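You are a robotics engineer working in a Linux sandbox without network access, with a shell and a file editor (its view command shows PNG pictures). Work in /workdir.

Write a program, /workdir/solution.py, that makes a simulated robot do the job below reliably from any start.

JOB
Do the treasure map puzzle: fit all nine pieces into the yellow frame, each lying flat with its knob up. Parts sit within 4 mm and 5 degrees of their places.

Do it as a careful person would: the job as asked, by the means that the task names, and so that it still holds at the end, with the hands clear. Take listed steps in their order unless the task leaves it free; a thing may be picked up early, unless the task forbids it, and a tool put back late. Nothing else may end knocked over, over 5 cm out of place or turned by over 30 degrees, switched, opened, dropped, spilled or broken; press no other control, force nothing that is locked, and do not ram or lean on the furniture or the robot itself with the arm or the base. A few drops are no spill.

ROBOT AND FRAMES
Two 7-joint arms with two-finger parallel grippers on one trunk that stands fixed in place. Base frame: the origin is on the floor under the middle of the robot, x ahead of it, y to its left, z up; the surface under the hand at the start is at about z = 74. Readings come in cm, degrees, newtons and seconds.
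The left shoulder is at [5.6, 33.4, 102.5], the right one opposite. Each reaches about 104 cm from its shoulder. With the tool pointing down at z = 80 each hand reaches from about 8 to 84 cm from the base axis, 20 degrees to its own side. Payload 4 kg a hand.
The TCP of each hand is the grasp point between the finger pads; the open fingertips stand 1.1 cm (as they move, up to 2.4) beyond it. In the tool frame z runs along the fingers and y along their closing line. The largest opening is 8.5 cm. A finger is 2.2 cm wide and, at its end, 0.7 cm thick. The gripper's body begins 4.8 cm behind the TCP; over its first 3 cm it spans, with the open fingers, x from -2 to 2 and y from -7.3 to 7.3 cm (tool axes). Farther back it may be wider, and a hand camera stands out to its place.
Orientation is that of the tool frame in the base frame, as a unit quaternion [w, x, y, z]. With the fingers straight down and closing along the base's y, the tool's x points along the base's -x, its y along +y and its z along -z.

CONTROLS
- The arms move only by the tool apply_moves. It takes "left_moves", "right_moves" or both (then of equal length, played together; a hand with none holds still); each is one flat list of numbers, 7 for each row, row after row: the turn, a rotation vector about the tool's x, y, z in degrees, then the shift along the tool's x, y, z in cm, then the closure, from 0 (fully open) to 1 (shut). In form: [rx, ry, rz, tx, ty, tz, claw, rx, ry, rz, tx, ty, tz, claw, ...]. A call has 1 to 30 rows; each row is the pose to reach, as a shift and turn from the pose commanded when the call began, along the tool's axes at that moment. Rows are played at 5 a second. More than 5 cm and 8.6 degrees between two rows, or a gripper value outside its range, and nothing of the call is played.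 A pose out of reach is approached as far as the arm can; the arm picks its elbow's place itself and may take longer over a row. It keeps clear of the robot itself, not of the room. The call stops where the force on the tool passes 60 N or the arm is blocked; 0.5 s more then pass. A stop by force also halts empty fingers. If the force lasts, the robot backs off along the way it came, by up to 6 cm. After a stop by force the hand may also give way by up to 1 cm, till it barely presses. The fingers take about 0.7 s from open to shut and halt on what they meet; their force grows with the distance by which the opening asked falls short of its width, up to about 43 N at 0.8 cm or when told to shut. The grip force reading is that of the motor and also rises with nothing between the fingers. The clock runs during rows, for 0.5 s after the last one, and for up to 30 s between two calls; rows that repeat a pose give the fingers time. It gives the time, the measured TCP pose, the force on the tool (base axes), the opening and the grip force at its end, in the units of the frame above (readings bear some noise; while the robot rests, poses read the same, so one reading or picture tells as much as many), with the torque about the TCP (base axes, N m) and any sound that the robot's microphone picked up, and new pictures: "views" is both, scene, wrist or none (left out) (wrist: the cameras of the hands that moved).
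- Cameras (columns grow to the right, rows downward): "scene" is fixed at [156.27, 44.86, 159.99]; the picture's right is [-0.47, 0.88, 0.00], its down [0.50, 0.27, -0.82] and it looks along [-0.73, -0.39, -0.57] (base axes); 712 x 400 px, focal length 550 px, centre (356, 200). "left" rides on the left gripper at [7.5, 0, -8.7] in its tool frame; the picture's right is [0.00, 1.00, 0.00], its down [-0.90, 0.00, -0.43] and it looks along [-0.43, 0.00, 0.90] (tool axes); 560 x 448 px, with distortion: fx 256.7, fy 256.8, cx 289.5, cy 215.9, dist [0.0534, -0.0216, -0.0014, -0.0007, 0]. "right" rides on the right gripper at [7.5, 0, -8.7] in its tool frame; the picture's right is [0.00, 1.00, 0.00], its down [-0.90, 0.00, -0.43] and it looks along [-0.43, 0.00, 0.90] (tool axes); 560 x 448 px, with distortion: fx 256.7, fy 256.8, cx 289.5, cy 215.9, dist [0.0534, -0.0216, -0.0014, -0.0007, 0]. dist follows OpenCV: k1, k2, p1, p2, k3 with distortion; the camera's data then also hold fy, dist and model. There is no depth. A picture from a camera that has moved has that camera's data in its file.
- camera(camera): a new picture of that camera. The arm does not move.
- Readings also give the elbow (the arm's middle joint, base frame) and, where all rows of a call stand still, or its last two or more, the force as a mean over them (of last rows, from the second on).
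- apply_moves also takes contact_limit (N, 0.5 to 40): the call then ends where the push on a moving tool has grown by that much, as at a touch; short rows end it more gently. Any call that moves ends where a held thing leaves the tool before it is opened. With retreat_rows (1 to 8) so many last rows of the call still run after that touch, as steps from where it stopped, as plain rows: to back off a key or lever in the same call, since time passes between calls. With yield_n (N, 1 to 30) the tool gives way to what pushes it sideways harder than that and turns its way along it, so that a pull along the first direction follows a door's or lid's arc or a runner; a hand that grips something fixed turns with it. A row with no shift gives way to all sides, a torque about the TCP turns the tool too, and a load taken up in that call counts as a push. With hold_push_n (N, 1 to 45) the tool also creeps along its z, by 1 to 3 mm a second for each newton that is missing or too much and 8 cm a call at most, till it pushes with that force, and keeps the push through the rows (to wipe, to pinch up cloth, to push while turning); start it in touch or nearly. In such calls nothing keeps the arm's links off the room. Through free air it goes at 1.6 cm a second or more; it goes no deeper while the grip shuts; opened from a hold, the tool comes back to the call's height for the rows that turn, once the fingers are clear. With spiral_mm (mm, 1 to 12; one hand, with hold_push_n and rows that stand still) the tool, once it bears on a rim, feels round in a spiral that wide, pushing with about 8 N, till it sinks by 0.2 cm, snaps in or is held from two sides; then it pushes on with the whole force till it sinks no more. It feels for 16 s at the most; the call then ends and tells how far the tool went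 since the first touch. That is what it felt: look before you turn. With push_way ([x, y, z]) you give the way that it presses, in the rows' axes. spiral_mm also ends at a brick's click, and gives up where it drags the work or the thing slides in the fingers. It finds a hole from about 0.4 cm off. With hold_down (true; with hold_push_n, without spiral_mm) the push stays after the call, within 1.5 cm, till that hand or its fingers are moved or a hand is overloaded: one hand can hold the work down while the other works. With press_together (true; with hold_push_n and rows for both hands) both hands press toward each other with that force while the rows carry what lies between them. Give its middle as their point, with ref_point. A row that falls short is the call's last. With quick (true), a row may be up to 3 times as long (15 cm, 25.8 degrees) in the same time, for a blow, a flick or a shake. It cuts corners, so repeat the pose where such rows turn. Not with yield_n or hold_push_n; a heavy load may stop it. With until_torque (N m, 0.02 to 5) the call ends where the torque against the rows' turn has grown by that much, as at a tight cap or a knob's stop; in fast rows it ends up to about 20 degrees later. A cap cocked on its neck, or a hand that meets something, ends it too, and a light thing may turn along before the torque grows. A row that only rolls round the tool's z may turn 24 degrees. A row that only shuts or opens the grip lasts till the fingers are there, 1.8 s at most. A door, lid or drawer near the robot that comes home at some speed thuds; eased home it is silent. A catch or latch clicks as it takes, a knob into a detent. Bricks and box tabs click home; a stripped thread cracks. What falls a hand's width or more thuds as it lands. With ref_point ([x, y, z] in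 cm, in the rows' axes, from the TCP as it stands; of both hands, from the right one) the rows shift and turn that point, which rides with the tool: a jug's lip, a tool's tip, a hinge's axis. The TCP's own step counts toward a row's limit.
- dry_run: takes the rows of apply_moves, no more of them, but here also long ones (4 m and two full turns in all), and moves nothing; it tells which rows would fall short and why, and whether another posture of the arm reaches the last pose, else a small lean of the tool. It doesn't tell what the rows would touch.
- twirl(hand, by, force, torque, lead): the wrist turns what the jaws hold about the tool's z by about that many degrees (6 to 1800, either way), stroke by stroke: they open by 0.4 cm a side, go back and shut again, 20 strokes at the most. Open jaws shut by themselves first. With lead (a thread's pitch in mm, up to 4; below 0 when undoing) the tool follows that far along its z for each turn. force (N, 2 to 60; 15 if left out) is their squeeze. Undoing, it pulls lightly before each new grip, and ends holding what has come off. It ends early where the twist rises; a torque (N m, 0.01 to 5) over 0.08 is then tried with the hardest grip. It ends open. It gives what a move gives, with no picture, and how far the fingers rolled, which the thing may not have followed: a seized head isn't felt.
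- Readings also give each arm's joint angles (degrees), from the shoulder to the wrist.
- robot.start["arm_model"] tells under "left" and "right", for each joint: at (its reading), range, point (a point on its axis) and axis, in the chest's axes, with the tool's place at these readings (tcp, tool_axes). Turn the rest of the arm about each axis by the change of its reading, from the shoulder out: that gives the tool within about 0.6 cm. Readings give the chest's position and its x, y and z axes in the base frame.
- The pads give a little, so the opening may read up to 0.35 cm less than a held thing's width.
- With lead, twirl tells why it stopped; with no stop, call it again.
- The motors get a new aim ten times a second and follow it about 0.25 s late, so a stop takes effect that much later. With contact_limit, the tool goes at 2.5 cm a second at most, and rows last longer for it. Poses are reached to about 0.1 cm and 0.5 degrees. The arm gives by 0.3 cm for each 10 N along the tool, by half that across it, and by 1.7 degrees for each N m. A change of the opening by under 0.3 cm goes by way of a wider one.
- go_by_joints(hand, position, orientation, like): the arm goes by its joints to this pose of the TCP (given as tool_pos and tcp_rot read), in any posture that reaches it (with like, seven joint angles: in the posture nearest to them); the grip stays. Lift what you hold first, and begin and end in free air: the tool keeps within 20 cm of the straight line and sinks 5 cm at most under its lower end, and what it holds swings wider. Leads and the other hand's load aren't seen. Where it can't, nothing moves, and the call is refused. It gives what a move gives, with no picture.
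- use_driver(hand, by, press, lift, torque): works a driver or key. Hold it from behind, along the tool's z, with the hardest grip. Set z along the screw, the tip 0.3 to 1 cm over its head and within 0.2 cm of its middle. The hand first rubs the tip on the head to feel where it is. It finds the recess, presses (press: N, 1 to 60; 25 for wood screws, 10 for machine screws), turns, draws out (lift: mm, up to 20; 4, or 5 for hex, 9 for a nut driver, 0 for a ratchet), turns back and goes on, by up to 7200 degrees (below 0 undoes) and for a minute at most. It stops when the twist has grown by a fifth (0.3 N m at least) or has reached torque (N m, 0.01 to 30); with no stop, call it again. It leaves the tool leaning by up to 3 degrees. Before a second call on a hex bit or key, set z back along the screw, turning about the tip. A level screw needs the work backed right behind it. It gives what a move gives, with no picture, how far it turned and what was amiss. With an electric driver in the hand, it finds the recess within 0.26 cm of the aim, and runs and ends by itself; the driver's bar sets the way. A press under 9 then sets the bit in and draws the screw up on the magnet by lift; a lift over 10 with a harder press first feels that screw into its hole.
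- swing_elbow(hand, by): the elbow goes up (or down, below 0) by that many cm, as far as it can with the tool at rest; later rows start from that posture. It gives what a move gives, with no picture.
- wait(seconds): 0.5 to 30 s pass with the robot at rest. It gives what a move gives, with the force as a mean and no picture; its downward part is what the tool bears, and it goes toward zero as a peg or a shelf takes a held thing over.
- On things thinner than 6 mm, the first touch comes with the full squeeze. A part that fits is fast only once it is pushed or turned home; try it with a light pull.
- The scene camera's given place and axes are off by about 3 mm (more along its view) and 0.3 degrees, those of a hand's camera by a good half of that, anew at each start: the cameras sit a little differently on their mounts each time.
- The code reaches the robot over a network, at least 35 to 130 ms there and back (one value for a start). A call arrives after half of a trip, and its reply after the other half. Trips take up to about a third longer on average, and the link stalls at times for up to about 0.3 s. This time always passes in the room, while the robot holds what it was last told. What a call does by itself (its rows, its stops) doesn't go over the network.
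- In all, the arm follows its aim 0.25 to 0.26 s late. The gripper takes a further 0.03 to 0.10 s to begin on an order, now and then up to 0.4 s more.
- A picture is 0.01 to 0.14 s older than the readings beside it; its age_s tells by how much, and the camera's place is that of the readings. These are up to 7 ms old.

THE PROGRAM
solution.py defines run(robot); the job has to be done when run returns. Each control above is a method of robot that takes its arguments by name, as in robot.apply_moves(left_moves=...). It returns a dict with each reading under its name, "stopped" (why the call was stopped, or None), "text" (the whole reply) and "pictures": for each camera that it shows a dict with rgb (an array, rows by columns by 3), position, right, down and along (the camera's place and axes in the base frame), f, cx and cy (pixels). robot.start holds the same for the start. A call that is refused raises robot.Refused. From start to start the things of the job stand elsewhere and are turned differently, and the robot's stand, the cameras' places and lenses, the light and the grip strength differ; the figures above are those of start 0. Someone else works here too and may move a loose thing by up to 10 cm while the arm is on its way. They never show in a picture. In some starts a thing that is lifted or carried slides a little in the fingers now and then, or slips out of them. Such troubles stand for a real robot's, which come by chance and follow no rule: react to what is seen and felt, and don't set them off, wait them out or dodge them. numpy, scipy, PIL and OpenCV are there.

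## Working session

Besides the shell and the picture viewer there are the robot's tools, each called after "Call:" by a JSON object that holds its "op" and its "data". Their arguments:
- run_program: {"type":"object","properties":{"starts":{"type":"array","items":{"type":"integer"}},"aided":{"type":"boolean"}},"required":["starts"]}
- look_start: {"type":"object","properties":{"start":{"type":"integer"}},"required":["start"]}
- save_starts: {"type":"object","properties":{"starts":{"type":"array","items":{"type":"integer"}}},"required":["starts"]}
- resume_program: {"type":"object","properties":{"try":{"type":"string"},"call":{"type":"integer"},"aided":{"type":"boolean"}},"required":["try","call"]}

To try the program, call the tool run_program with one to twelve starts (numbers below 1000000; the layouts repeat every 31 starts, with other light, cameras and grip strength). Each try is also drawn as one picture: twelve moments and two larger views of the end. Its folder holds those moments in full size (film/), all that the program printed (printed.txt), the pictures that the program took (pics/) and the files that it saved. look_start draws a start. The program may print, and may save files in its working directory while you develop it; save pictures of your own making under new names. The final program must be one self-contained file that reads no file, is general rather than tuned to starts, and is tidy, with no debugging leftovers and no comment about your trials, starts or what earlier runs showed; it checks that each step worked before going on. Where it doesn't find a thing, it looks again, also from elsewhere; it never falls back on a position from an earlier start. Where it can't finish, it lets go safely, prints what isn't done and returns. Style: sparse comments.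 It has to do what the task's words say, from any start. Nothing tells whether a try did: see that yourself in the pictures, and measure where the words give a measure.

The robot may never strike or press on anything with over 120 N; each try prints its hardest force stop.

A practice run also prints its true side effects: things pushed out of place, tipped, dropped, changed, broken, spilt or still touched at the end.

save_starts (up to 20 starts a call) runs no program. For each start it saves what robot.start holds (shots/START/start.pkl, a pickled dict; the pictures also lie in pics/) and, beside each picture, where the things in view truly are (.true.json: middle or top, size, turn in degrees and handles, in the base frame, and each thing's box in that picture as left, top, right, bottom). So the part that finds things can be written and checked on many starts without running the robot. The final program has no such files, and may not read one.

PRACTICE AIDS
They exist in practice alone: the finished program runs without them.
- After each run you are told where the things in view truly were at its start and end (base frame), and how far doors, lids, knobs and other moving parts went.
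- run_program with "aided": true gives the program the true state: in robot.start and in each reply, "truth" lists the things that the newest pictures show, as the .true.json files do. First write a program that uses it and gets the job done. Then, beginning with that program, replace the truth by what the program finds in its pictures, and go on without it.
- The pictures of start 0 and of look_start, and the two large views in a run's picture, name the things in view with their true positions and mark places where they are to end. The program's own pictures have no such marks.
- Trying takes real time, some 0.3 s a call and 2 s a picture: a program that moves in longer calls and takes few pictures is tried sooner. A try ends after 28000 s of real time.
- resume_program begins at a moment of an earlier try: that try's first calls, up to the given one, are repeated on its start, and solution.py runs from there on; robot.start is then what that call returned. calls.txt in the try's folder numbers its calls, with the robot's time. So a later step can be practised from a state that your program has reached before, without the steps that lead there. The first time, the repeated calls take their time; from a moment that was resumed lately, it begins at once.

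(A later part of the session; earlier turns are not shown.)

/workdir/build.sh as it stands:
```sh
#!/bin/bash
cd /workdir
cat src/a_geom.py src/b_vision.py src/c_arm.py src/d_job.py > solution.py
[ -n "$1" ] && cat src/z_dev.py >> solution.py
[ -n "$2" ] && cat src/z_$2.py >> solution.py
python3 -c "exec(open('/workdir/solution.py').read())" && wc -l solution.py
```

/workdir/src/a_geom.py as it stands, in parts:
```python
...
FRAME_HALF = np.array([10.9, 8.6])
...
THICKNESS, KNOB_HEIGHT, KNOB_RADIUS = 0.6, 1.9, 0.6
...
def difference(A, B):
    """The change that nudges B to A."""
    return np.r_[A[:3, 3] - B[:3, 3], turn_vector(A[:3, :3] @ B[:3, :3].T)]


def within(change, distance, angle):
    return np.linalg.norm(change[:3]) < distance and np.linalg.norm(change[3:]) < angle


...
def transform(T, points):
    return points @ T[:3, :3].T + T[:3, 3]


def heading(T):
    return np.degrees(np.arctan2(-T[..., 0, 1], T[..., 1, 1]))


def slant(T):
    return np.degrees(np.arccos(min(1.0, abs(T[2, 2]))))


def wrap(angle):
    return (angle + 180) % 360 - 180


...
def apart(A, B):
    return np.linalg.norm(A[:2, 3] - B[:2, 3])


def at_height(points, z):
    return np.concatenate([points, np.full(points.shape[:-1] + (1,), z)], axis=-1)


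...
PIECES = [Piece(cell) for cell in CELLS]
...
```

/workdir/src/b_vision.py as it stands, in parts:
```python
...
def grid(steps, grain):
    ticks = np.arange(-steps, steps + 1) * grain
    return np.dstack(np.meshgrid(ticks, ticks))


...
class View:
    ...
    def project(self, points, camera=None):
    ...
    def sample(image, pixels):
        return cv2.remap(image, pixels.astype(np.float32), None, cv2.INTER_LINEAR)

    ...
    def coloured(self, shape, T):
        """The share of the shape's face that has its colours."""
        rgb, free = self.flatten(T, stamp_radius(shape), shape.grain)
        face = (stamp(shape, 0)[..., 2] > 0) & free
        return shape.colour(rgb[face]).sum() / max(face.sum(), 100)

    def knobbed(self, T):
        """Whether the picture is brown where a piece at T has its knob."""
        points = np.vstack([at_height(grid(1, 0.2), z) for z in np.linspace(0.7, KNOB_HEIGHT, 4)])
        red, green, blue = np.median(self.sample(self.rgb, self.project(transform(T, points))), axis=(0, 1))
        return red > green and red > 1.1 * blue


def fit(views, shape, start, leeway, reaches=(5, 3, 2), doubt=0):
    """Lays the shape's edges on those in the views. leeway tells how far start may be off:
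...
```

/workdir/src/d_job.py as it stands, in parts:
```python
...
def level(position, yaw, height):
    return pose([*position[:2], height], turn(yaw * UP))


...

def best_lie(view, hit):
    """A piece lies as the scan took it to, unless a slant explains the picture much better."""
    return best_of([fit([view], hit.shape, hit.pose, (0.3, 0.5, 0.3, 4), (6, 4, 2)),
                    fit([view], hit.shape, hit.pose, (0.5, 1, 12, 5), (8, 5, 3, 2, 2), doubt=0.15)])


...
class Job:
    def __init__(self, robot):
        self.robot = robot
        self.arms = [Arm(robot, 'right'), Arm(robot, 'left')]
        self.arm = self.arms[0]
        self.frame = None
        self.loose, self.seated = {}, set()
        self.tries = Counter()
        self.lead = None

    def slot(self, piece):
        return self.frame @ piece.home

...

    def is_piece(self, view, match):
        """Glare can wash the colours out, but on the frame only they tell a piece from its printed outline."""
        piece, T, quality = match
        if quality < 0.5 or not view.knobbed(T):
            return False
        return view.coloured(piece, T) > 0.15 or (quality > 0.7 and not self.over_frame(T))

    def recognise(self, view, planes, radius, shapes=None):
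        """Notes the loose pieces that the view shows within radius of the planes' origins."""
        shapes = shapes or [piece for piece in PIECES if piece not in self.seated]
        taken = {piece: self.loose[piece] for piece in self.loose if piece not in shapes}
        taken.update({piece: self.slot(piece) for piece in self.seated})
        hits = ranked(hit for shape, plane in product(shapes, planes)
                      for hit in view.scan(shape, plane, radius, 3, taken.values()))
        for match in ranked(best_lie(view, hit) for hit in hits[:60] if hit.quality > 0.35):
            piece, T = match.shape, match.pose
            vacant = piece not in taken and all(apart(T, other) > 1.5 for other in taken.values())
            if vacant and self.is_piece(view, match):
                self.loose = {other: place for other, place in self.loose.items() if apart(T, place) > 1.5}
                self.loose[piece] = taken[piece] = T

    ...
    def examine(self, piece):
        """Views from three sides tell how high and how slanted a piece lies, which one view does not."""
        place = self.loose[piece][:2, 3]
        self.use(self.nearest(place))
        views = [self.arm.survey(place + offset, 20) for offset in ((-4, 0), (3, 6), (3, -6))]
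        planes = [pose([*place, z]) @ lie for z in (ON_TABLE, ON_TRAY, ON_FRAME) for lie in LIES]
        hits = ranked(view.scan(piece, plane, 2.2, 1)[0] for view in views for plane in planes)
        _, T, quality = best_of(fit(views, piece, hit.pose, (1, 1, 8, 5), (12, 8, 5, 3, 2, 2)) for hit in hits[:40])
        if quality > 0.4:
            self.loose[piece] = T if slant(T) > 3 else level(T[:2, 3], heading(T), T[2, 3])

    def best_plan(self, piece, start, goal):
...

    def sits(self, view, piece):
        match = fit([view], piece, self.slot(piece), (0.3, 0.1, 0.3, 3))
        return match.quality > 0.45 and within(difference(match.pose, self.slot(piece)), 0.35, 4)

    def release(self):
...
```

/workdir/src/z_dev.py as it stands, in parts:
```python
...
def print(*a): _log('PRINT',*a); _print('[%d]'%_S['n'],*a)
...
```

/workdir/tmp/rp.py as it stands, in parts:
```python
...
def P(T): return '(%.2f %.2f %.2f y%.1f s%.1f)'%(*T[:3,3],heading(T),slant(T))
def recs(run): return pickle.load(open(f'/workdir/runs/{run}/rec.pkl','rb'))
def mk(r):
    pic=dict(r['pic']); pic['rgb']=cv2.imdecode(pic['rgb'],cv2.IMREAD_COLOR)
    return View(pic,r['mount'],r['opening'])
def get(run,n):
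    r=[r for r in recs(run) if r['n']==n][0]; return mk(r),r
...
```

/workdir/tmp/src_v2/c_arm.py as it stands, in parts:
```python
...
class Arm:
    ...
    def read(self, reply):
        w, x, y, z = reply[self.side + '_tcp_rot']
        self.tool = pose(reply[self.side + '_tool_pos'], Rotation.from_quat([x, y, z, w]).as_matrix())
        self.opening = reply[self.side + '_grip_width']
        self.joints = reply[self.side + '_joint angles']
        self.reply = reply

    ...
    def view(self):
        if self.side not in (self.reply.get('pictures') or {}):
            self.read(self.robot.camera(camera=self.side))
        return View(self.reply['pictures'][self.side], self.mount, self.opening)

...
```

```bash
cd /workdir && cat > tmp/v3.py <<'E'
from rp import *
rows=[]
for run in sys.argv[2:]:
    for r in recs(run):
        if r['by'] not in ('search','look_round','pick'): continue
        fs=[f for f in r['fits'] if f[0]!='F' and f[2]>0.48]
        if not fs: continue
        v=mk(r); done=[]
        for k,T,q in sorted(fs,key=lambda f:-f[2]):
            if any(k==k2 and within(difference(T,T2),1,10) for k2,T2 in done): continue
            done.append((k,T))
            tr=r['truth'].get(k)
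            if tr is None: continue
            ok=apart(tr[0],T)<1 and abs(wrap(heading(T)-heading(tr[0])))<8
            onother=min(apart(t[0],T) for kk,t in r['truth'].items() if kk!='F')<1.5
            points = np.vstack([at_height(grid(1, 0.2), z) for z in np.linspace(0.7, KNOB_HEIGHT, 4)])
            c=np.median(v.sample(v.rgb, v.project(transform(T, points))), axis=(0, 1))
            of=r['frame'] is not None and (abs(transform(np.linalg.inv(r['frame']), T[:3, 3])[:2]) < FRAME_HALF + 2).all()
            rows.append((run,r['n'],r['by'],k,ok,onother,of,q,v.coloured(PIECES[k],T),*c,slant(T),tr[1]))
pickle.dump(rows,open(sys.argv[1],'wb'))
E
cd tmp; (python3 v3.py s1.pkl $(cd ../runs; ls -d 012_* 009_*) &  python3 v3.py s2.pkl $(cd ../runs; ls -d 011_* 010_*); wait); cat > v4.py <<'E'
import pickle,numpy as np,cv2
R=pickle.load(open('s1.pkl','rb'))+pickle.load(open('s2.pkl','rb'))
A=np.array([r[4:] for r in R],float)
ok,on,of,q,col,r,g,b,sl,tt=A.T
kn=(r>g)&(r>1.1*b)
acc=(q>=.5)&kn&((col>.15)|((q>.7)&(of==0)))
print(len(A),'true',ok.sum(),'true acc',(acc*ok).sum(),'false acc on other piece',(acc*(1-ok)*on).sum(),'false acc elsewhere',(acc*(1-ok)*(1-on)).sum())
for i in np.where(acc*(1-ok)*(1-on))[0]: print(R[i][:4],np.round(A[i,2:],2))
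for nm,x in (('q',q),('col',col),('r/g',r/g),('r/b',r/b)): print(nm,np.round(np.percentile(x[ok>0],[0,.5,1,2,5,10,25,50]),2))
print('false on other: q',np.round(np.percentile(q[acc*(1-ok)*on>0],[50,75,90,95,99,100]),2))
E
python3 v4.py
```

```text
1505 true 811.0 true acc 799.0 false acc on other piece 266.0 false acc elsewhere 6.0
('012_start6', 264, 'look_round', 6) [  1.     0.52   0.26 177.44 170.92 144.79   0.     0.  ]
('012_start6', 287, 'look_round', 6) [  1.     0.57   0.23 167.83 162.76 138.92   0.     0.  ]
('012_start6', 297, 'look_round', 6) [  1.     0.57   0.23 168.57 162.71 139.57   0.     0.  ]
('012_start6', 307, 'look_round', 6) [  1.     0.58   0.22 181.66 175.66 149.9    0.     0.  ]
('012_start6', 307, 'look_round', 6) [  1.     0.5    0.23 180.31 174.28 148.77   0.     0.  ]
('012_start6', 317, 'look_round', 6) [  1.     0.57   0.23 174.82 168.81 145.08   0.     0.  ]
q [0.48 0.49 0.49 0.51 0.58 0.68 0.82 0.88]
col [0.02 0.09 0.15 0.19 0.3  0.36 0.47 0.55]
r/g [0.9  1.1  1.12 1.16 1.19 1.22 1.26 1.3 ]
r/b [1.05 1.31 1.35 1.39 1.45 1.53 1.66 1.8 ]
false on other: q [0.55 0.63 0.68 0.73 0.77 0.78]
```

```bash
cd /workdir && cp -r src tmp/src_v3 && python3 - <<'E'
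import re
p='src/d_job.py'; s=open(p).read()
s=s.replace('''        self.loose, self.seated = {}, set()
''','''        self.loose, self.seated, self.doubted = {}, set(), []
''')
s=s.replace('''        piece, T, quality = match
        if quality < 0.5 or not view.knobbed(T):
            return False
''','''        piece, T, quality = match
        if quality < (0.7 if self.unlikely(piece, T) else 0.5) or not view.knobbed(T):
            return False
''')
s=s.replace('''    def is_piece(self, view, match):
''','''    def unlikely(self, piece, T):
        """Whether the piece was last seen elsewhere, or a closer look has failed to find it here."""
        return (apart(T, self.loose.get(piece, T)) > 3
                or any(other is piece and apart(T, place) < 1.5 for other, place in self.doubted))

    def is_piece(self, view, match):
''')
s=s.replace('''        taken = {piece: self.loose[piece] for piece in self.loose if piece not in shapes}
        taken.update({piece: self.slot(piece) for piece in self.seated})
''','''        known = {**self.loose, **{piece: self.slot(piece) for piece in self.seated}}
        # A known piece that does not show may lie under the one sought, so its place is searched too.
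        taken = {piece: T for piece, T in known.items() if piece not in shapes and shows(view, piece, T, 1)}
''')
s=s.replace('''        if quality > 0.4:
            self.loose[piece] = T if slant(T) > 3 else level(T[:2, 3], heading(T), T[2, 3])
''','''        if quality > 0.5:
            self.loose[piece] = T if slant(T) > 3 else level(T[:2, 3], heading(T), T[2, 3])
        else:
            self.doubted.append((piece, self.loose[piece]))
''')
s=s.replace('''    def sits(self, view, piece):
        match = fit([view], piece, self.slot(piece), (0.3, 0.1, 0.3, 3))
        return match.quality > 0.45 and within(difference(match.pose, self.slot(piece)), 0.35, 4)
''','''    def sits(self, view, piece):
        return shows(view, piece, self.slot(piece), 0.35)
''')
s=s.replace('''def best_lie(view, hit):
''','''def shows(view, piece, T, distance):
    """Whether the view shows the piece within that distance of T."""
    match = fit([view], piece, T, (0.3, 0.1, 0.3, 3))
    return match.quality > 0.45 and within(difference(match.pose, T), distance, 4)


def best_lie(view, hit):
''')
open(p,'w').write(s)
p='src/b_vision.py'; s=open(p).read()
s=s.replace("return red > green and red > 1.1 * blue","return red > 1.07 * green and red > 1.1 * blue")
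open(p,'w').write(s)
E
cat > tmp/v5.py <<'E'
from rp import *
class R: 
    start=pickle.load(open('/workdir/shots/0/start.pkl','rb'))
for run,n,k in [('012_start6',90,1),('012_start6',96,1),('012_start5',160,8),('012_start5',166,8)]:
    rs=recs(run); prev=[r for r in rs if r['n']==n-1][0]
    E=max([f for f in prev['fits'] if f[0]==k],key=lambda f:f[2])[1]
    v,r=get(run,n)
    j=Job(R); j.frame=r['frame']; j.seated={PIECES[i] for i in r['seated']}; j.loose={PIECES[i]:T for i,T in r['loose'].items() if i!=k}
    print([ '%.2f'%fit([v],p,j.slot(p),(0.3, 0.1, 0.3, 3)).quality for p in j.seated])
    j.recognise(v,[E],1.6); T=j.loose.get(PIECES[k]); print(n,P(E),T is not None and P(T))
E
cd tmp; python3 v5.py; python3 u11.py 012_start6 012_start5 & python3 u11.py 012_start15 012_start16 011_start6 > u11b.txt; wait; cat u11b.txt
```

```text
['0.59', '0.19']
90 (60.80 -2.27 77.44 y-84.5 s28.3) (60.78 -2.33 77.37 y-84.6 s28.3)
['0.51', '0.16']
96 (60.79 -2.28 77.44 y-84.8 s28.2) (60.77 -2.36 77.37 y-84.7 s28.2)
['0.73', '0.85', '0.20', '0.72', '0.53']
160 (61.54 -2.19 77.54 y173.9 s24.3) (61.39 -2.22 77.43 y173.6 s24.3)
['0.76', '0.86', '0.14', '0.73', '0.53']
166 (61.52 -2.19 77.53 y173.6 s23.7) (61.31 -2.22 77.28 y172.9 s20.6)
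012_start6 62 1 3s [0.66] (60.84 -2.26 77.11 y-84.4 s27.2) TRUE (60.74 -2.02 77.17 y-83.0 s0.0) 28
012_start6 63 1 3s [0.7] (60.80 -2.14 76.94 y-84.2 s27.1) TRUE (60.74 -2.02 77.17 y-83.0 s0.0) 28
012_start6 64 1 3s [0.66] (60.82 -2.29 76.94 y-84.3 s26.1) TRUE (60.74 -2.02 77.17 y-83.0 s0.0) 28
012_start6 264 2 3s [0.78] (58.73 -2.59 76.36 y91.0 s22.0) TRUE (58.50 -2.39 77.47 y91.0 s0.0) 24
012_start5 128 5 3s [0.63] (62.99 5.46 75.84 y175.5 s22.0) TRUE (63.08 5.80 75.77 y177.0 s0.0) 23
012_start5 156 8 3s [0.7] (61.58 -2.15 77.03 y173.5 s22.6) TRUE (61.65 -2.11 77.17 y170.0 s0.0) 22
012_start5 162 8 3s [0.73] (61.57 -2.14 77.03 y173.6 s22.8) TRUE (61.65 -2.11 77.17 y170.0 s0.0) 22
012_start15 62 3 3s [0.66] (58.74 -29.80 75.83 y-90.7 s18.0) TRUE (58.71 -29.62 75.47 y-91.0 s0.0) 18
012_start15 125 6 3s [0.69] (65.58 -23.48 76.82 y-63.7 s18.1) TRUE (65.57 -23.63 76.77 y-65.0 s0.0) 18
012_start16 25 4 3s [0.61] (64.65 -35.00 76.59 y-107.0 s22.0) TRUE (64.27 -34.94 76.57 y-105.0 s0.0) 27
012_start16 50 3 3s [0.6] (64.14 -28.59 76.11 y-88.8 s25.6) TRUE (64.10 -28.82 75.77 y-88.0 s0.0) 23
012_start16 113 5 3s [0.7] (61.24 -19.23 76.54 y-97.2 s25.4) TRUE (61.18 -19.42 76.87 y-102.0 s0.0) 25
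011_start6 70 1 3s [0.72] (58.63 -2.03 76.78 y-125.1 s30.0) TRUE (58.22 -2.04 76.97 y-119.0 s0.0) 28
011_start6 71 1 3s [0.71] (58.61 -2.01 76.68 y-124.7 s28.4) TRUE (58.22 -2.04 76.97 y-119.0 s0.0) 28
011_start6 72 1 3s [0.73] (58.68 -2.08 76.61 y-124.5 s29.1) TRUE (58.22 -2.04 76.97 y-119.0 s0.0) 28
011_start6 204 8 3s [0.84] (64.46 -12.20 77.01 y-149.2 s22.0) TRUE (64.16 -12.30 77.17 y-150.0 s0.0) 20
```

```bash
cd /workdir && ./build.sh dev drop
```

```text
1082 solution.py
```

Call:
{"op": "run_program", "data": {"starts": [17,18,20,21,23,24,6,5], "aided": true}}

```text
start 17: the program ran to its end; ended at 589 s after 231 calls; force stops 0; side effects: none; picture: runs/013_start17/film.png
truly, at the start (base frame, cm): puzzle frame middle [56.1, -9.0, 74.7], turned -99.0 degrees; puzzle piece middle [49.1, -44.8, 76.0], turned 85.0 degrees; puzzle piece middle [62.2, 10.3, 76.0], turned -126.0 degrees; puzzle piece middle [52.0, 10.4, 76.0], turned 89.0 degrees; puzzle piece middle [50.7, -30.8, 76.0], turned -30.0 degrees; puzzle piece middle [58.8, -51.4, 76.0], turned 134.0 degrees; puzzle piece middle [62.0, 20.3, 76.0], turned 49.0 degrees; puzzle piece middle [60.4, -31.0, 76.0], turned -65.0 degrees; puzzle piece middle [57.6, 30.5, 76.0], turned 149.0 degrees; puzzle piece middle [52.6, 20.8, 76.0], turned -151.0 degrees; puzzle tray middle [57.2, 20.4, 74.7], turned -91.0 degrees; spare puzzle tray middle [55.5, -40.2, 74.7], turned -90.0 degrees; tumbler middle [78.0, 0.0, 78.6], turned -90.0 degrees; sponge middle [77.0, 25.0, 75.6]; clear game tray middle [84.0, -23.5, 75.3], turned -85.0 degrees
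truly, at the end (base frame, cm): puzzle frame middle [56.1, -8.8, 74.7], turned -99.0 degrees; puzzle piece middle [52.5, -2.5, 75.9], turned -100.0 degrees; puzzle piece middle [52.0, -8.0, 75.9], turned -99.0 degrees; puzzle piece middle [50.5, -13.6, 75.9], turned -99.0 degrees; puzzle piece middle [57.2, -2.8, 75.9], turned -99.0 degrees; puzzle piece middle [55.9, -8.7, 75.9], turned -100.0 degrees; puzzle piece middle [54.9, -14.8, 75.9], turned -99.0 degrees; puzzle piece middle [61.6, -4.0, 75.9], turned -99.0 degrees; puzzle piece middle [60.1, -9.4, 75.9], turned -99.0 degrees; puzzle piece middle [59.7, -14.9, 75.9], turned -99.0 degrees; spare puzzle tray middle [55.5, -40.2, 74.7], turned -90.0 degrees; puzzle tray middle [57.2, 20.4, 74.7], turned -91.0 degrees
truly, parts that move: game box lid turns from 0 (shut) to 150 (open) degrees: -0 at the start, -0 to -0 on the way, -0 at the end
[22] DROP 4 at [ 57.52 -25.38] in frame [15.75  4.25]
[22] Setback: test drop
[25]   found (57.66 -25.01 75.56 y-100.4 s0.0) TRUE(57.68 -25.14 76.07 y-100.0 s0.0) tilt 2
[28]   examined (57.61 -25.03 76.22 y-100.2 s0.0)
[46] DROP 1 at [54.75 -1.63] in frame [-7.07 -2.46]
[46] Setback: test drop
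[50]   found (54.78 -1.83 75.43 y-101.0 s0.0) TRUE(54.75 -2.07 75.67 y-101.0 s0.0) tilt 7
[53]   examined (54.68 -1.92 75.89 y-100.5 s8.8)
[72] DROP 3 at [ 56.73 -10.24] in frame [1.1  0.99]
[72] Setback: test drop
[75]   found (57.83 -9.96 76.69 y-108.0 s32.2) TRUE(58.09 -10.34 76.67 y-115.0 s0.0) tilt 32
[78]   examined (57.78 -10.01 77.01 y-108.0 s32.9)
[97] DROP 5 at [59.49  3.35] in frame [-12.71   1.56]
[97] Setback: test drop
[102]   found (59.31 3.26 75.72 y50.5 s0.0) TRUE(59.27 3.39 75.97 y51.0 s0.0) tilt 0
[105]   examined (59.21 3.34 76.12 y50.9 s4.1)
[125] DROP 7 at [59.22  8.65] in frame [-18.05   0.31]
[125] Setback: test drop
[128]   found (59.26 8.64 75.95 y149.9 s4.0) TRUE(59.35 8.81 75.67 y150.0 s0.0) tilt 5
[131]   examined (59.23 8.66 76.01 y149.7 s5.1)
[165] DROP 8 at [53.5   7.41] in frame [-15.69  -5.16]
[165] Setback: test drop
[169]   found (54.12 7.27 75.63 y-145.6 s0.0) TRUE(54.08 7.38 76.07 y-145.0 s0.0) tilt 2
[172]   examined (53.96 7.30 76.29 y-144.9 s0.0)
[196] DROP 0 at [ 49.13 -25.6 ] in frame [17.69 -4.13]
[196] Setback: test drop
[200]   found (49.23 -25.53 75.42 y86.0 s0.0) TRUE(49.21 -25.84 75.97 y87.0 s0.0) tilt 10
[203]   examined (49.14 -25.63 76.09 y87.4 s10.1)
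[231] All nine pieces are fitted.
[231] worst of 9 xy 0.13 z 0.05 yaw 1.0 tilt 0
[231] sim 589 real 641 cpu 51 wiggles {0.12: 8, 0.2: 2, 0.3: 1} slid 1

start 18: the program ran to its end; ended at 591 s after 233 calls; force stops 0; side effects: none; picture: runs/013_start18/film.png
truly, at the start (base frame, cm): puzzle frame middle [62.0, -22.2, 74.7], turned -89.0 degrees; puzzle piece middle [57.1, -53.5, 76.0], turned -1.0 degrees; puzzle piece middle [63.0, 27.3, 75.3], turned -75.0 degrees; puzzle piece middle [58.3, -3.3, 76.0], turned 88.0 degrees; puzzle piece middle [57.0, -42.1, 76.0], turned -31.0 degrees; puzzle piece middle [66.4, -61.8, 76.0], turned 115.0 degrees; puzzle piece middle [66.8, 16.1, 76.0], turned 176.0 degrees; puzzle piece middle [67.5, -49.0, 76.0], turned 23.0 degrees; puzzle piece middle [58.4, 16.1, 76.0], turned 97.0 degrees; puzzle piece middle [59.0, 7.0, 76.0], turned -152.0 degrees; puzzle tray middle [63.6, 6.6, 74.7], turned -92.0 degrees; sponge middle [82.0, 15.0, 75.6]; spare puzzle tray middle [61.6, -51.6, 74.7], turned -91.0 degrees; tumbler middle [83.0, -10.0, 78.6], turned -90.0 degrees
truly, at the end (base frame, cm): puzzle frame middle [62.0, -22.1, 74.7], turned -89.0 degrees; puzzle piece middle [57.2, -16.5, 75.9], turned -89.0 degrees; puzzle piece middle [57.8, -22.0, 75.9], turned -89.0 degrees; puzzle piece middle [57.4, -27.7, 75.9], turned -88.0 degrees; puzzle piece middle [61.8, -16.0, 75.9], turned -89.0 degrees; puzzle piece middle [61.7, -22.0, 75.9], turned -89.0 degrees; puzzle piece middle [61.9, -28.1, 75.9], turned -89.0 degrees; puzzle piece middle [66.4, -16.4, 75.9], turned -89.0 degrees; puzzle piece middle [65.9, -22.0, 75.9], turned -89.0 degrees; puzzle piece middle [66.6,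 -27.5, 75.9], turned -89.0 degrees; spare puzzle tray middle [61.6, -51.6, 74.7], turned -91.0 degrees
truly, parts that move: game box lid turns from 0 (shut) to 150 (open) degrees: -0 at the start, -0 to -0 on the way, -0 at the end
[23] DROP 4 at [ 61.42 -27.09] in frame [ 4.82 -0.54]
[23] Setback: test drop
[27]   found (61.45 -26.94 75.40 y-88.6 s0.0) TRUE(61.38 -27.02 75.27 y-89.0 s0.0) tilt 0
[30]   examined (61.40 -26.98 75.50 y-88.9 s3.0)
[48] DROP 3 at [ 60.99 -26.26] in frame [ 4.09 -1.11]
[48] Setback: test drop
[52]   found (60.99 -26.64 75.35 y-84.2 s0.0) TRUE(60.89 -26.82 75.87 y-83.0 s0.0) tilt 8
[55]   examined (60.95 -26.73 76.04 y-83.0 s7.2)
[87] DROP 5 at [ 64.61 -17.11] in frame [-4.88  2.72]
[87] Setback: test drop
[91]   found (65.10 -17.33 75.45 y-87.2 s0.0) TRUE(64.91 -17.42 75.97 y-88.0 s0.0) tilt 0
[94]   examined (64.98 -17.38 76.07 y-87.5 s4.1)
[108] Setback: the piece of row 3, column 2 does not lie as it did
[114]   examined (62.48 27.16 74.71 y-75.2 s0.0)
[136] DROP 8 at [ 63.06 -12.7 ] in frame [-9.45  1.42]
[136] Setback: test drop
[140]   found (63.18 -12.22 76.31 y-147.1 s24.4) TRUE(63.05 -12.08 76.37 y-152.0 s0.0) tilt 24
[143]   examined (63.14 -12.24 76.71 y-146.7 s26.1)
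[162] DROP 0 at [ 56.69 -18.64] in frame [-3.53 -5.26]
[162] Setback: test drop
[165]   found (57.00 -18.25 75.99 y-90.2 s9.1) TRUE(56.88 -18.16 76.97 y-91.0 s0.0) tilt 17
[168]   examined (56.91 -18.26 77.02 y-91.6 s17.0)
[186] DROP 6 at [ 67.04 -30.1 ] in frame [8.04 4.84]
[186] Setback: test drop
[189]   found (67.44 -30.53 76.79 y26.9 s24.3) TRUE(67.44 -30.85 76.77 y28.0 s0.0) tilt 24
[192]   examined (67.37 -30.56 77.05 y27.0 s24.6)
[213] DROP 2 at [ 57.3  -25.38] in frame [ 3.19 -4.78]
[213] Setback: test drop
[217]   found (57.35 -25.41 75.36 y-91.1 s0.0) TRUE(57.00 -25.81 76.87 y-89.0 s0.0) tilt 23
[220]   examined (57.16 -25.54 76.85 y-93.1 s24.0)
[233] All nine pieces are fitted.
[233] worst of 9 xy 0.14 z 0.05 yaw 1.0 tilt 0
[233] sim 590 real 630 cpu 57 wiggles {0.12: 6} slid 0

start 20: the program ran to its end; ended at 646 s after 248 calls; force stops 0; side effects: none; picture: runs/013_start20/film.png
truly, at the start (base frame, cm): puzzle frame middle [68.8, -5.9, 74.7], turned -94.0 degrees; puzzle piece middle [67.5, -38.6, 76.0], turned 39.0 degrees; puzzle piece middle [70.4, 15.2, 76.0], turned -128.0 degrees; puzzle piece middle [55.1, 2.1, 75.2], turned 89.0 degrees; puzzle piece middle [62.6, -27.2, 76.0], turned -30.0 degrees; puzzle piece middle [67.1, -48.2, 76.0], turned 44.0 degrees; puzzle piece middle [70.4, 25.1, 76.0], turned 47.0 degrees; puzzle piece middle [72.3, -27.5, 76.0], turned -65.0 degrees; puzzle piece middle [63.3, 35.9, 76.0], turned -124.0 degrees; puzzle piece middle [59.5, 21.1, 76.0], turned -128.0 degrees; puzzle tray middle [65.6, 25.4, 74.7], turned -93.0 degrees
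truly, at the end (base frame, cm): puzzle frame middle [68.8, -5.8, 74.7], turned -94.0 degrees; puzzle piece middle [64.6, 0.1, 75.9], turned -95.0 degrees; puzzle piece middle [64.6, -5.4, 75.9], turned -95.0 degrees; puzzle piece middle [63.6, -11.0, 75.9], turned -95.0 degrees; puzzle piece middle [69.3, 0.1, 75.9], turned -94.0 degrees; puzzle piece middle [68.5, -5.8, 75.9], turned -95.0 degrees; puzzle piece middle [68.0, -11.8, 75.9], turned -95.0 degrees; puzzle piece middle [73.8, -0.7, 75.9], turned -94.0 degrees; puzzle piece middle [72.8, -6.1, 75.9], turned -94.0 degrees; puzzle piece middle [72.8, -11.7, 75.9], turned -94.0 degrees; spare puzzle tray middle [67.4, -36.6, 74.7], turned -90.0 degrees; puzzle tray middle [65.6, 25.4, 74.7], turned -93.0 degrees
truly, parts that move: game box lid turns from 0 (shut) to 150 (open) degrees: -0 at the start, -0 to -0 on the way, -0 at the end
[23] DROP 4 at [ 67.79 -17.34] in frame [11.6  -0.19]
[23] Setback: test drop
[27]   found (67.92 -17.07 75.97 y-105.4 s0.0) TRUE(67.77 -17.34 75.87 y-106.0 s0.0) tilt 21
[30]   examined (67.83 -17.19 76.07 y-104.3 s21.2)
[48] DROP 3 at [68.06 -3.98] in frame [-1.93 -0.93]
[48] Setback: test drop
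[52]   found (68.36 -2.53 76.07 y-93.9 s24.8) TRUE(68.32 -2.32 76.57 y-94.0 s0.0) tilt 27
[55]   examined (68.29 -2.59 76.81 y-94.3 s28.2)
[73] DROP 1 at [67.56  3.14] in frame [-9.02 -1.93]
[73] Setback: test drop
[77]   found (67.91 3.56 75.50 y-120.7 s0.0) TRUE(67.82 3.47 75.97 y-121.0 s0.0) tilt 0
[80]   examined (67.87 3.54 76.15 y-120.7 s0.0)
[104] DROP 7 at [75.29 -5.04] in frame [-1.42  6.42]
[104] Setback: test drop
[110]   found (75.44 -5.22 75.58 y-99.7 s0.0) TRUE(75.25 -5.19 75.87 y-99.0 s0.0) tilt 10
[113]   examined (75.33 -5.23 76.08 y-99.1 s12.4)
[133] DROP 5 at [67.75  1.76] in frame [-7.54 -1.56]
[133] Setback: test drop
[137]   found (66.44 1.47 75.35 y-103.4 s0.0) TRUE(66.08 1.38 76.57 y-101.0 s0.0) tilt 27
[140]   examined (66.23 1.44 76.77 y-106.1 s27.2)
[173] DROP 8 at [64.78  6.64] in frame [-12.16  -4.89]
[173] Setback: test drop
[178]   found (64.98 7.03 75.58 y-130.0 s0.0) TRUE(64.88 6.90 75.97 y-130.0 s0.0) tilt 0
[181]   examined (64.88 6.99 76.11 y-129.7 s3.4)
[203] DROP 2 at [61.75 -9.91] in frame [ 4.59 -6.64]
[203] Setback: test drop
[206]   found (61.75 -10.03 75.48 y-97.2 s0.0) TRUE(61.64 -10.00 75.97 y-97.0 s0.0) tilt 0
[209]   examined (61.71 -10.10 76.15 y-96.6 s3.1)
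[227] DROP 0 at [ 64.48 -12.04] in frame [ 6.5  -3.81]
[227] Setback: test drop
[231]   found (65.38 -12.31 76.73 y-92.4 s30.4) TRUE(65.59 -12.26 76.97 y-93.0 s0.0) tilt 31
[234]   examined (65.30 -12.32 77.32 y-93.5 s31.8)
[248] All nine pieces are fitted.
[248] worst of 9 xy 0.23 z 0.05 yaw 1.0 tilt 0
[248] sim 646 real 642 cpu 60 wiggles {0.12: 4} slid 0

start 21: the program ran to its end; ended at 533 s after 219 calls; force stops 0; side effects: none; picture: runs/013_start21/film.png
truly, at the start (base frame, cm): puzzle frame middle [57.4, -16.3, 74.7], turned -99.0 degrees; puzzle piece middle [54.3, -47.3, 76.0], turned 95.0 degrees; puzzle piece middle [62.2, 3.1, 76.0], turned 154.0 degrees; puzzle piece middle [53.6, 4.4, 76.0], turned 89.0 degrees; puzzle piece middle [52.6, -37.2, 76.0], turned -30.0 degrees; puzzle piece middle [55.8, -57.4, 76.0], turned 15.0 degrees; puzzle piece middle [63.6, 14.3, 76.0], turned 49.0 degrees; puzzle piece middle [63.4, -40.7, 76.0], turned 120.0 degrees; puzzle piece middle [57.2, 25.9, 76.0], turned -175.0 degrees; puzzle piece middle [54.2, 14.8, 76.0], turned -151.0 degrees; puzzle tray middle [58.8, 14.4, 74.7], turned -91.0 degrees; spare puzzle tray middle [57.4, -46.6, 74.7], turned -90.0 degrees; sponge middle [77.0, 20.0, 75.6]; tumbler middle [78.0, -5.0, 78.6], turned -90.0 degrees; clear game tray middle [84.0, -28.5, 75.3], turned -85.0 degrees
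truly, at the end (base frame, cm): puzzle frame middle [57.4, -16.3, 74.7], turned -99.0 degrees; puzzle piece middle [53.7, -10.0, 75.9], turned -99.0 degrees; puzzle piece middle [53.3, -15.5, 75.9], turned -99.0 degrees; puzzle piece middle [51.8, -21.1, 75.9], turned -99.0 degrees; puzzle piece middle [58.4, -10.3, 75.9], turned -99.0 degrees; puzzle piece middle [57.1, -16.3, 75.9], turned -99.0 degrees; puzzle piece middle [56.2, -22.3, 75.9], turned -99.0 degrees; puzzle piece middle [62.8, -11.5, 75.9], turned -98.0 degrees; puzzle piece middle [61.4, -16.8, 75.9], turned -99.0 degrees; puzzle piece middle [61.0, -22.4, 75.9], turned -99.0 degrees; spare puzzle tray middle [57.4, -46.6, 74.7], turned -90.0 degrees
truly, parts that move: game box lid turns from 0 (shut) to 150 (open) degrees: -0 at the start, -0 to -0 on the way, -0 at the end
[22] DROP 4 at [ 55.5 -22. ] in frame [ 5.88 -1.16]
[22] Setback: test drop
[26]   found (55.42 -22.16 75.46 y-103.3 s0.0) TRUE(55.38 -22.04 75.67 y-103.0 s0.0) tilt 6
[29]   examined (55.37 -22.16 75.88 y-103.3 s6.0)
[47] DROP 1 at [ 52.6  -14.51] in frame [-1.14 -4.96]
[47] Setback: test drop
[51]   found (52.60 -14.54 75.55 y-99.2 s0.0) TRUE(52.55 -14.59 75.97 y-99.0 s0.0) tilt 0
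[54]   examined (52.52 -14.58 76.15 y-99.2 s0.0)
[72] DROP 3 at [ 56.34 -14.43] in frame [-1.8  -1.31]
[72] Setback: test drop
[76]   found (56.73 -12.37 76.00 y-101.9 s22.1) TRUE(56.75 -12.12 76.47 y-103.0 s0.0) tilt 24
[79]   examined (56.65 -12.44 76.61 y-102.8 s25.4)
[98] DROP 5 at [ 59.41 -13.25] in frame [-3.43  1.55]
[98] Setback: test drop
[102]   found (59.51 -14.02 75.51 y-68.3 s0.0) TRUE(59.45 -14.01 75.97 y-68.0 s0.0) tilt 0
[105]   examined (59.47 -14.09 76.16 y-67.5 s4.2)
[124] DROP 7 at [ 60.75 -13.93] in frame [-2.95  3.  ]
[124] Setback: test drop
[127]   found (60.88 -14.05 75.58 y-93.4 s0.0) TRUE(61.16 -14.05 75.87 y-93.0 s0.0) tilt 10
[130]   examined (60.94 -14.10 76.06 y-92.6 s11.6)
[148] DROP 8 at [ 60.65 -14.06] in frame [-2.82  2.95]
[148] Setback: test drop
[151]   found (61.00 -13.73 76.02 y-102.8 s0.0) TRUE(60.77 -13.65 76.87 y-105.0 s0.0) tilt 17
[154]   examined (60.72 -13.77 77.16 y-103.6 s18.0)
[199] DROP 2 at [53.32 -7.45] in frame [-8.23 -5.38]
[199] Setback: test drop
[202]   found (53.37 -5.35 75.46 y81.7 s0.0) TRUE(53.36 -5.41 75.97 y82.0 s0.0) tilt 0
[205]   examined (53.33 -5.43 76.12 y82.1 s0.0)
[219] All nine pieces are fitted.
[219] worst of 9 xy 0.14 z 0.05 yaw 1.0 tilt 0
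[219] sim 533 real 569 cpu 48 wiggles {0.12: 3} slid 0

start 23: the program ran to its end; ended at 449 s after 176 calls; force stops 0; side effects: none; picture: runs/013_start23/film.png
truly, at the start (base frame, cm): puzzle frame middle [66.9, -15.2, 74.7], turned -81.0 degrees; puzzle piece middle [62.1, -47.4, 76.0], turned -2.0 degrees; puzzle piece middle [76.7, 4.8, 76.0], turned 0.0 degrees; puzzle piece middle [65.1, 3.6, 76.0], turned 76.0 degrees; puzzle piece middle [66.0, -37.6, 76.0], turned 168.0 degrees; puzzle piece middle [62.0, -54.2, 76.0], turned 1.0 degrees; puzzle piece middle [74.7, 15.1, 76.0], turned 51.0 degrees; puzzle piece middle [72.9, -48.5, 76.0], turned 64.0 degrees; puzzle piece middle [66.8, 25.4, 76.0], turned 56.0 degrees; puzzle piece middle [63.7, 13.1, 76.0], turned -6.0 degrees; puzzle tray middle [69.8, 15.1, 74.7], turned -89.0 degrees; spare puzzle tray middle [66.6, -45.6, 74.7], turned -92.0 degrees
truly, at the end (base frame, cm): puzzle frame middle [66.9, -15.3, 74.7], turned -80.0 degrees; puzzle piece middle [61.4, -10.4, 75.9], turned -81.0 degrees; puzzle piece middle [62.8, -15.8, 75.9], turned -81.0 degrees; puzzle piece middle [63.2, -21.5, 75.9], turned -81.0 degrees; puzzle piece middle [65.9, -9.3, 75.9], turned -81.0 degrees; puzzle piece middle [66.6, -15.3, 75.9], turned -80.0 degrees; puzzle piece middle [67.7, -21.2, 75.9], turned -80.0 degrees; puzzle piece middle [70.6, -9.0, 75.9], turned -80.0 degrees; puzzle piece middle [70.9, -14.6, 75.9], turned -81.0 degrees; puzzle piece middle [72.3, -20.0, 75.9], turned -80.0 degrees; spare puzzle tray middle [66.6, -45.6, 74.7], turned -92.0 degrees
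truly, parts that move: game box lid turns from 0 (shut) to 150 (open) degrees: -0 at the start, -0 to -0 on the way, -0 at the end
[44] DROP 1 at [ 64.03 -13.85] in frame [-1.9  -2.67]
[44] Setback: test drop
[48]   found (63.91 -13.68 75.44 y-83.7 s0.0) TRUE(63.64 -13.71 75.97 y-84.0 s0.0) tilt 14
[51]   examined (63.72 -13.71 75.99 y-82.8 s16.8)
[69] DROP 5 at [ 69.28 -18.62] in frame [3.69 1.7 ]
[69] Setback: test drop
[73]   found (69.40 -18.81 75.30 y-80.1 s0.0) TRUE(69.32 -18.91 75.87 y-80.0 s0.0) tilt 9
[76]   examined (69.32 -18.92 75.99 y-78.9 s10.9)
[118] DROP 8 at [ 71.54 -13.85] in frame [-0.65  4.79]
[118] Setback: test drop
[121]   found (72.11 -12.37 76.52 y-63.0 s26.0) TRUE(72.01 -12.13 76.77 y-57.0 s0.0) tilt 27
[124]   examined (71.96 -12.40 77.15 y-64.0 s28.6)
[144] DROP 2 at [ 64.98 -17.29] in frame [ 1.64 -2.22]
[144] Setback: test drop
[147]   found (64.96 -17.69 75.46 y-97.9 s0.0) TRUE(64.55 -18.00 76.87 y-96.0 s0.0) tilt 22
[150]   examined (64.69 -17.83 76.86 y-99.9 s23.2)
[176] All nine pieces are fitted.
[176] worst of 9 xy 0.15 z 0.05 yaw 1.0 tilt 0
[176] sim 449 real 522 cpu 42 wiggles {0.12: 5} slid 0

start 24: the program ran to its end; ended at 541 s after 216 calls; force stops 0; side effects: none; picture: runs/013_start24/film.png
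truly, at the start (base frame, cm): puzzle frame middle [67.5, -18.9, 74.7], turned -89.0 degrees; puzzle piece middle [72.1, -48.2, 76.0], turned 45.0 degrees; puzzle piece middle [71.7, 4.2, 76.0], turned -179.0 degrees; puzzle piece middle [64.0, 4.2, 76.0], turned 98.0 degrees; puzzle piece middle [62.7, -38.0, 76.0], turned -36.0 degrees; puzzle piece middle [58.2, -57.9, 76.0], turned -84.0 degrees; puzzle piece middle [73.0, 18.4, 76.0], turned -90.0 degrees; puzzle piece middle [68.5, -58.5, 76.0], turned -104.0 degrees; puzzle piece middle [71.8, 27.3, 76.0], turned -100.0 degrees; puzzle piece middle [60.2, 22.5, 76.0], turned 80.0 degrees; puzzle tray middle [67.5, 14.9, 74.7], turned -82.0 degrees; spare puzzle tray middle [66.5, -47.8, 74.7], turned -96.0 degrees; sponge middle [87.0, 20.0, 75.6]
truly, at the end (base frame, cm): puzzle frame middle [67.5, -18.8, 74.7], turned -90.0 degrees; puzzle piece middle [62.8, -13.1, 75.9], turned -90.0 degrees; puzzle piece middle [63.3, -18.6, 75.9], turned -89.0 degrees; puzzle piece middle [62.8, -24.3, 75.9], turned -90.0 degrees; puzzle piece middle [67.4, -12.6, 75.9], turned -90.0 degrees; puzzle piece middle [67.2, -18.7, 75.9], turned -90.0 degrees; puzzle piece middle [67.2, -24.8, 75.9], turned -90.0 degrees; puzzle piece middle [72.1, -13.1, 75.9], turned -90.0 degrees; puzzle piece middle [71.5, -18.6, 75.9], turned -90.0 degrees; puzzle piece middle [72.0, -24.3, 75.9], turned -90.0 degrees; spare puzzle tray middle [66.5, -47.8, 74.7], turned -96.0 degrees
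truly, parts that move: game box lid turns from 0 (shut) to 150 (open) degrees: -0 at the start, -0 to -0 on the way, -0 at the end
[22] DROP 4 at [ 66.73 -19.81] in frame [ 1.01 -0.66]
[22] Setback: test drop
[26]   found (66.77 -19.51 75.29 y-94.2 s0.0) TRUE(66.68 -19.53 75.27 y-94.0 s0.0) tilt 0
[29]   examined (66.75 -19.53 75.51 y-94.3 s0.0)
[47] DROP 3 at [ 63.55 -22.99] in frame [ 4.   -4.07]
[47] Setback: test drop
[51]   found (63.98 -23.19 75.49 y-35.9 s0.0) TRUE(63.86 -23.29 75.87 y-35.0 s0.0) tilt 9
[54]   examined (63.88 -23.29 76.04 y-35.9 s8.3)
[72] DROP 1 at [67.99 -7.85] in frame [-11.07   0.57]
[72] Setback: test drop
[76]   found (68.01 -7.11 75.94 y-178.7 s30.3) TRUE(68.03 -6.74 75.77 y-179.0 s0.0) tilt 28
[79]   examined (68.06 -7.07 75.81 y-179.4 s29.8)
[118] Setback: the piece of row 1, column 1 does not lie as it did
[123]   examined (65.42 -54.22 75.62 y-97.8 s0.0)
[143] DROP 2 at [ 64.31 -16.38] in frame [-2.54 -3.17]
[143] Setback: test drop
[146]   found (64.63 -16.27 75.41 y-90.0 s0.0) TRUE(64.48 -16.11 76.97 y-91.0 s0.0) tilt 17
[149]   examined (64.42 -16.19 77.24 y-95.0 s20.9)
[168] DROP 0 at [ 66.34 -30.25] in frame [11.43 -1.28]
[168] Setback: test drop
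[172]   found (66.51 -30.00 75.81 y45.3 s0.4) TRUE(66.41 -30.03 75.97 y45.0 s0.0) tilt 0
[175]   examined (66.43 -30.00 76.18 y45.6 s0.0)
[195] DROP 8 at [ 68.5  -14.98] in frame [-3.86  0.91]
[195] Setback: test drop
[199]   found (69.14 -14.95 76.82 y-94.1 s22.4) TRUE(69.24 -14.95 77.17 y-96.0 s0.0) tilt 23
[202]   examined (69.06 -15.02 77.27 y-93.8 s23.9)
[216] All nine pieces are fitted.
[216] worst of 9 xy 0.13 z 0.05 yaw 1.0 tilt 0
[216] sim 541 real 596 cpu 54 wiggles {0.12: 5} slid 0

start 6: the program ran to its end; ended at 422 s after 168 calls; force stops 0; side effects: none; picture: runs/013_start6/film.png
truly, at the start (base frame, cm): puzzle frame middle [61.4, -10.2, 74.7], turned -84.0 degrees; puzzle piece middle [68.7, -45.6, 76.0], turned 114.0 degrees; puzzle piece middle [68.4, 10.2, 76.0], turned -123.0 degrees; puzzle piece middle [58.2, 9.7, 76.0], turned 92.0 degrees; puzzle piece middle [57.6, -32.2, 76.0], turned -30.0 degrees; puzzle piece middle [58.4, -52.5, 76.0], turned 10.0 degrees; puzzle piece middle [67.7, 20.1, 76.0], turned 52.0 degrees; puzzle piece middle [67.3, -32.5, 76.0], turned -65.0 degrees; puzzle piece middle [55.9, 30.4, 76.0], turned -166.0 degrees; puzzle piece middle [58.3, 20.1, 76.0], turned -148.0 degrees; puzzle tray middle [62.8, 20.0, 74.7], turned -88.0 degrees; sponge middle [82.0, 25.0, 75.6]
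truly, at the end (base frame, cm): puzzle frame middle [61.4, -10.2, 74.7], turned -84.0 degrees; puzzle piece middle [56.3, -5.0, 75.9], turned -84.0 degrees; puzzle piece middle [57.3, -10.5, 75.9], turned -83.0 degrees; puzzle piece middle [57.3, -16.2, 75.9], turned -85.0 degrees; puzzle piece middle [60.8, -4.1, 75.9], turned -84.0 degrees; puzzle piece middle [61.1, -10.1, 75.9], turned -83.0 degrees; puzzle piece middle [61.9, -16.2, 75.9], turned -84.0 degrees; puzzle piece middle [65.3, -4.1, 75.9], turned -84.0 degrees; puzzle piece middle [65.3, -9.6, 75.9], turned -83.0 degrees; puzzle piece middle [66.5, -15.1, 75.9], turned -84.0 degrees; spare puzzle tray middle [62.4, -41.6, 74.7], turned -90.0 degrees
truly, parts that move: game box lid turns from 0 (shut) to 150 (open) degrees: -0 at the start, -0 to -0 on the way, -0 at the end
[33] DROP 3 at [60.55 -8.77] in frame [-1.54 -0.73]
[33] Setback: test drop
[37]   found (60.14 -7.20 76.07 y-84.0 s24.6) TRUE(59.99 -7.02 76.57 y-84.0 s0.0) tilt 27
[40]   examined (60.05 -7.29 76.84 y-84.6 s28.2)
[94] DROP 6 at [66.29 -5.99] in frame [-3.74  5.22]
[94] Setback: test drop
[98]   found (66.95 -5.83 75.66 y-80.1 s0.0) TRUE(66.86 -5.84 75.97 y-80.0 s0.0) tilt 0
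[101]   examined (66.85 -5.84 76.18 y-80.4 s0.0)
[134] DROP 8 at [ 65.88 -10.39] in frame [0.6  4.38]
[134] Setback: test drop
[138]   found (66.37 -12.10 76.40 y-86.9 s31.0) TRUE(66.22 -12.44 76.97 y-86.0 s0.0) tilt 30
[141]   examined (66.28 -12.13 77.00 y-85.3 s31.1)
[168] All nine pieces are fitted.
[168] worst of 9 xy 0.13 z 0.05 yaw 1.0 tilt 0
[168] sim 422 real 495 cpu 38 wiggles {0.12: 7} slid 0

start 5: the program ran to its end; ended at 640 s after 261 calls; force stops 0; side effects: none; picture: runs/013_start5/film.png
truly, at the start (base frame, cm): puzzle frame middle [66.0, -3.9, 74.7], turned 173.0 degrees; puzzle piece middle [60.4, -47.0, 76.0], turned 115.0 degrees; puzzle piece middle [72.4, 15.1, 76.0], turned -125.0 degrees; puzzle piece middle [71.5, 36.5, 76.0], turned -68.0 degrees; puzzle piece middle [62.3, -34.4, 76.0], turned 176.0 degrees; puzzle piece middle [73.6, -34.2, 76.0], turned -66.0 degrees; puzzle piece middle [72.0, 25.0, 76.0], turned 50.0 degrees; puzzle piece middle [69.1, -49.6, 76.0], turned 86.0 degrees; puzzle piece middle [62.4, 34.5, 76.0], turned 79.0 degrees; puzzle piece middle [62.6, 25.4, 76.0], turned -150.0 degrees; puzzle tray middle [67.2, 25.1, 74.7], turned -90.0 degrees; spare puzzle tray middle [67.3, -39.6, 74.7], turned -92.0 degrees
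truly, at the end (base frame, cm): puzzle frame middle [65.9, -3.9, 74.7], turned 173.0 degrees; puzzle piece middle [72.2, -0.1, 75.9], turned 173.0 degrees; puzzle piece middle [66.7, 0.1, 75.9], turned 173.0 degrees; puzzle piece middle [61.0, 1.4, 75.9], turned 173.0 degrees; puzzle piece middle [72.0, -4.7, 75.9], turned 173.0 degrees; puzzle piece middle [66.1, -3.7, 75.9], turned 173.0 degrees; puzzle piece middle [60.0, -3.0, 75.9], turned 173.0 degrees; puzzle piece middle [71.0, -9.1, 75.9], turned 173.0 degrees; puzzle piece middle [65.6, -7.9, 75.9], turned 173.0 degrees; puzzle piece middle [59.9, -7.8, 75.9], turned 173.0 degrees; spare puzzle tray middle [67.3, -39.6, 74.7], turned -92.0 degrees
truly, parts that move: game box lid turns from 0 (shut) to 150 (open) degrees: -0 at the start, -0 to -0 on the way, -0 at the end
[22] DROP 4 at [65.2  -9.08] in frame [0.09 5.1 ]
[22] Setback: test drop
[26]   found (65.38 -8.83 75.33 y178.5 s0.0) TRUE(65.28 -8.78 75.67 y178.0 s0.0) tilt 10
[29]   examined (65.32 -8.88 75.90 y178.6 s7.2)
[47] DROP 3 at [ 69.06 -17.32] in frame [-4.69 12.92]
[47] Setback: test drop
[51]   found (69.19 -17.14 74.54 y171.3 s6.4) TRUE(69.08 -17.14 74.67 y171.0 s0.0) tilt 0
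[54]   examined (69.04 -17.13 74.79 y170.6 s5.0)
[72] DROP 1 at [71.54  9.22] in frame [ -3.92 -13.72]
[72] Setback: test drop
[77]   found (71.22 8.75 75.34 y-120.6 s0.0) TRUE(71.12 8.67 75.67 y-121.0 s0.0) tilt 21
[80]   examined (71.05 8.73 76.04 y-116.9 s22.3)
[88] Setback: the right hand did not get where it should
[97]   examined (71.14 8.76 76.05 y-116.2 s22.6)
[116] DROP 7 at [64.65 15.5 ] in frame [  3.68 -19.19]
[116] Setback: test drop
[120]   found (64.56 15.44 75.53 y78.8 s0.0) TRUE(64.65 15.61 75.37 y79.0 s0.0) tilt 0
[123]   examined (64.52 15.46 75.67 y78.8 s0.0)
[141] DROP 5 at [60.45  0.16] in frame [ 5.89 -3.49]
[141] Setback: test drop
[145]   found (60.20 -0.19 75.29 y176.9 s0.0) TRUE(60.28 -0.10 75.67 y177.0 s0.0) tilt 6
[149]   examined (60.26 0.01 75.84 y177.0 s6.6)
[168] DROP 6 at [ 71.91 -15.12] in frame [-7.24 10.4 ]
[168] Setback: test drop
[172]   found (71.91 -14.99 75.36 y170.2 s0.0) TRUE(71.83 -15.27 75.37 y173.0 s0.0) tilt 21
[175]   examined (71.91 -15.08 75.55 y172.9 s22.1)
[194] DROP 0 at [ 69.86 -11.13] in frame [-4.76  6.72]
[194] Setback: test drop
[198]   found (69.96 -12.63 75.49 y-170.8 s0.0) TRUE(69.83 -12.70 75.97 y-171.0 s0.0) tilt 0
[201]   examined (69.86 -12.59 76.16 y-170.9 s0.0)
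[213] Setback: the piece of row 1, column 3 does not lie as it did
[219]   examined (68.69 27.03 75.63 y-151.2 s0.0)
[226] DROP 8 at [64.2  13.52] in frame [  3.89 -17.06]
[226] Setback: test drop
[230]   found (64.19 14.21 75.43 y-149.7 s0.0) TRUE(64.16 14.30 75.37 y-150.0 s0.0) tilt 0
[233]   examined (64.16 14.22 75.63 y-149.9 s0.0)
[261] All nine pieces are fitted.
[261] worst of 9 xy 0.18 z 0.05 yaw 0.0 tilt 0
[261] sim 640 real 645 cpu 56 wiggles {0.12: 3} slid 2
```

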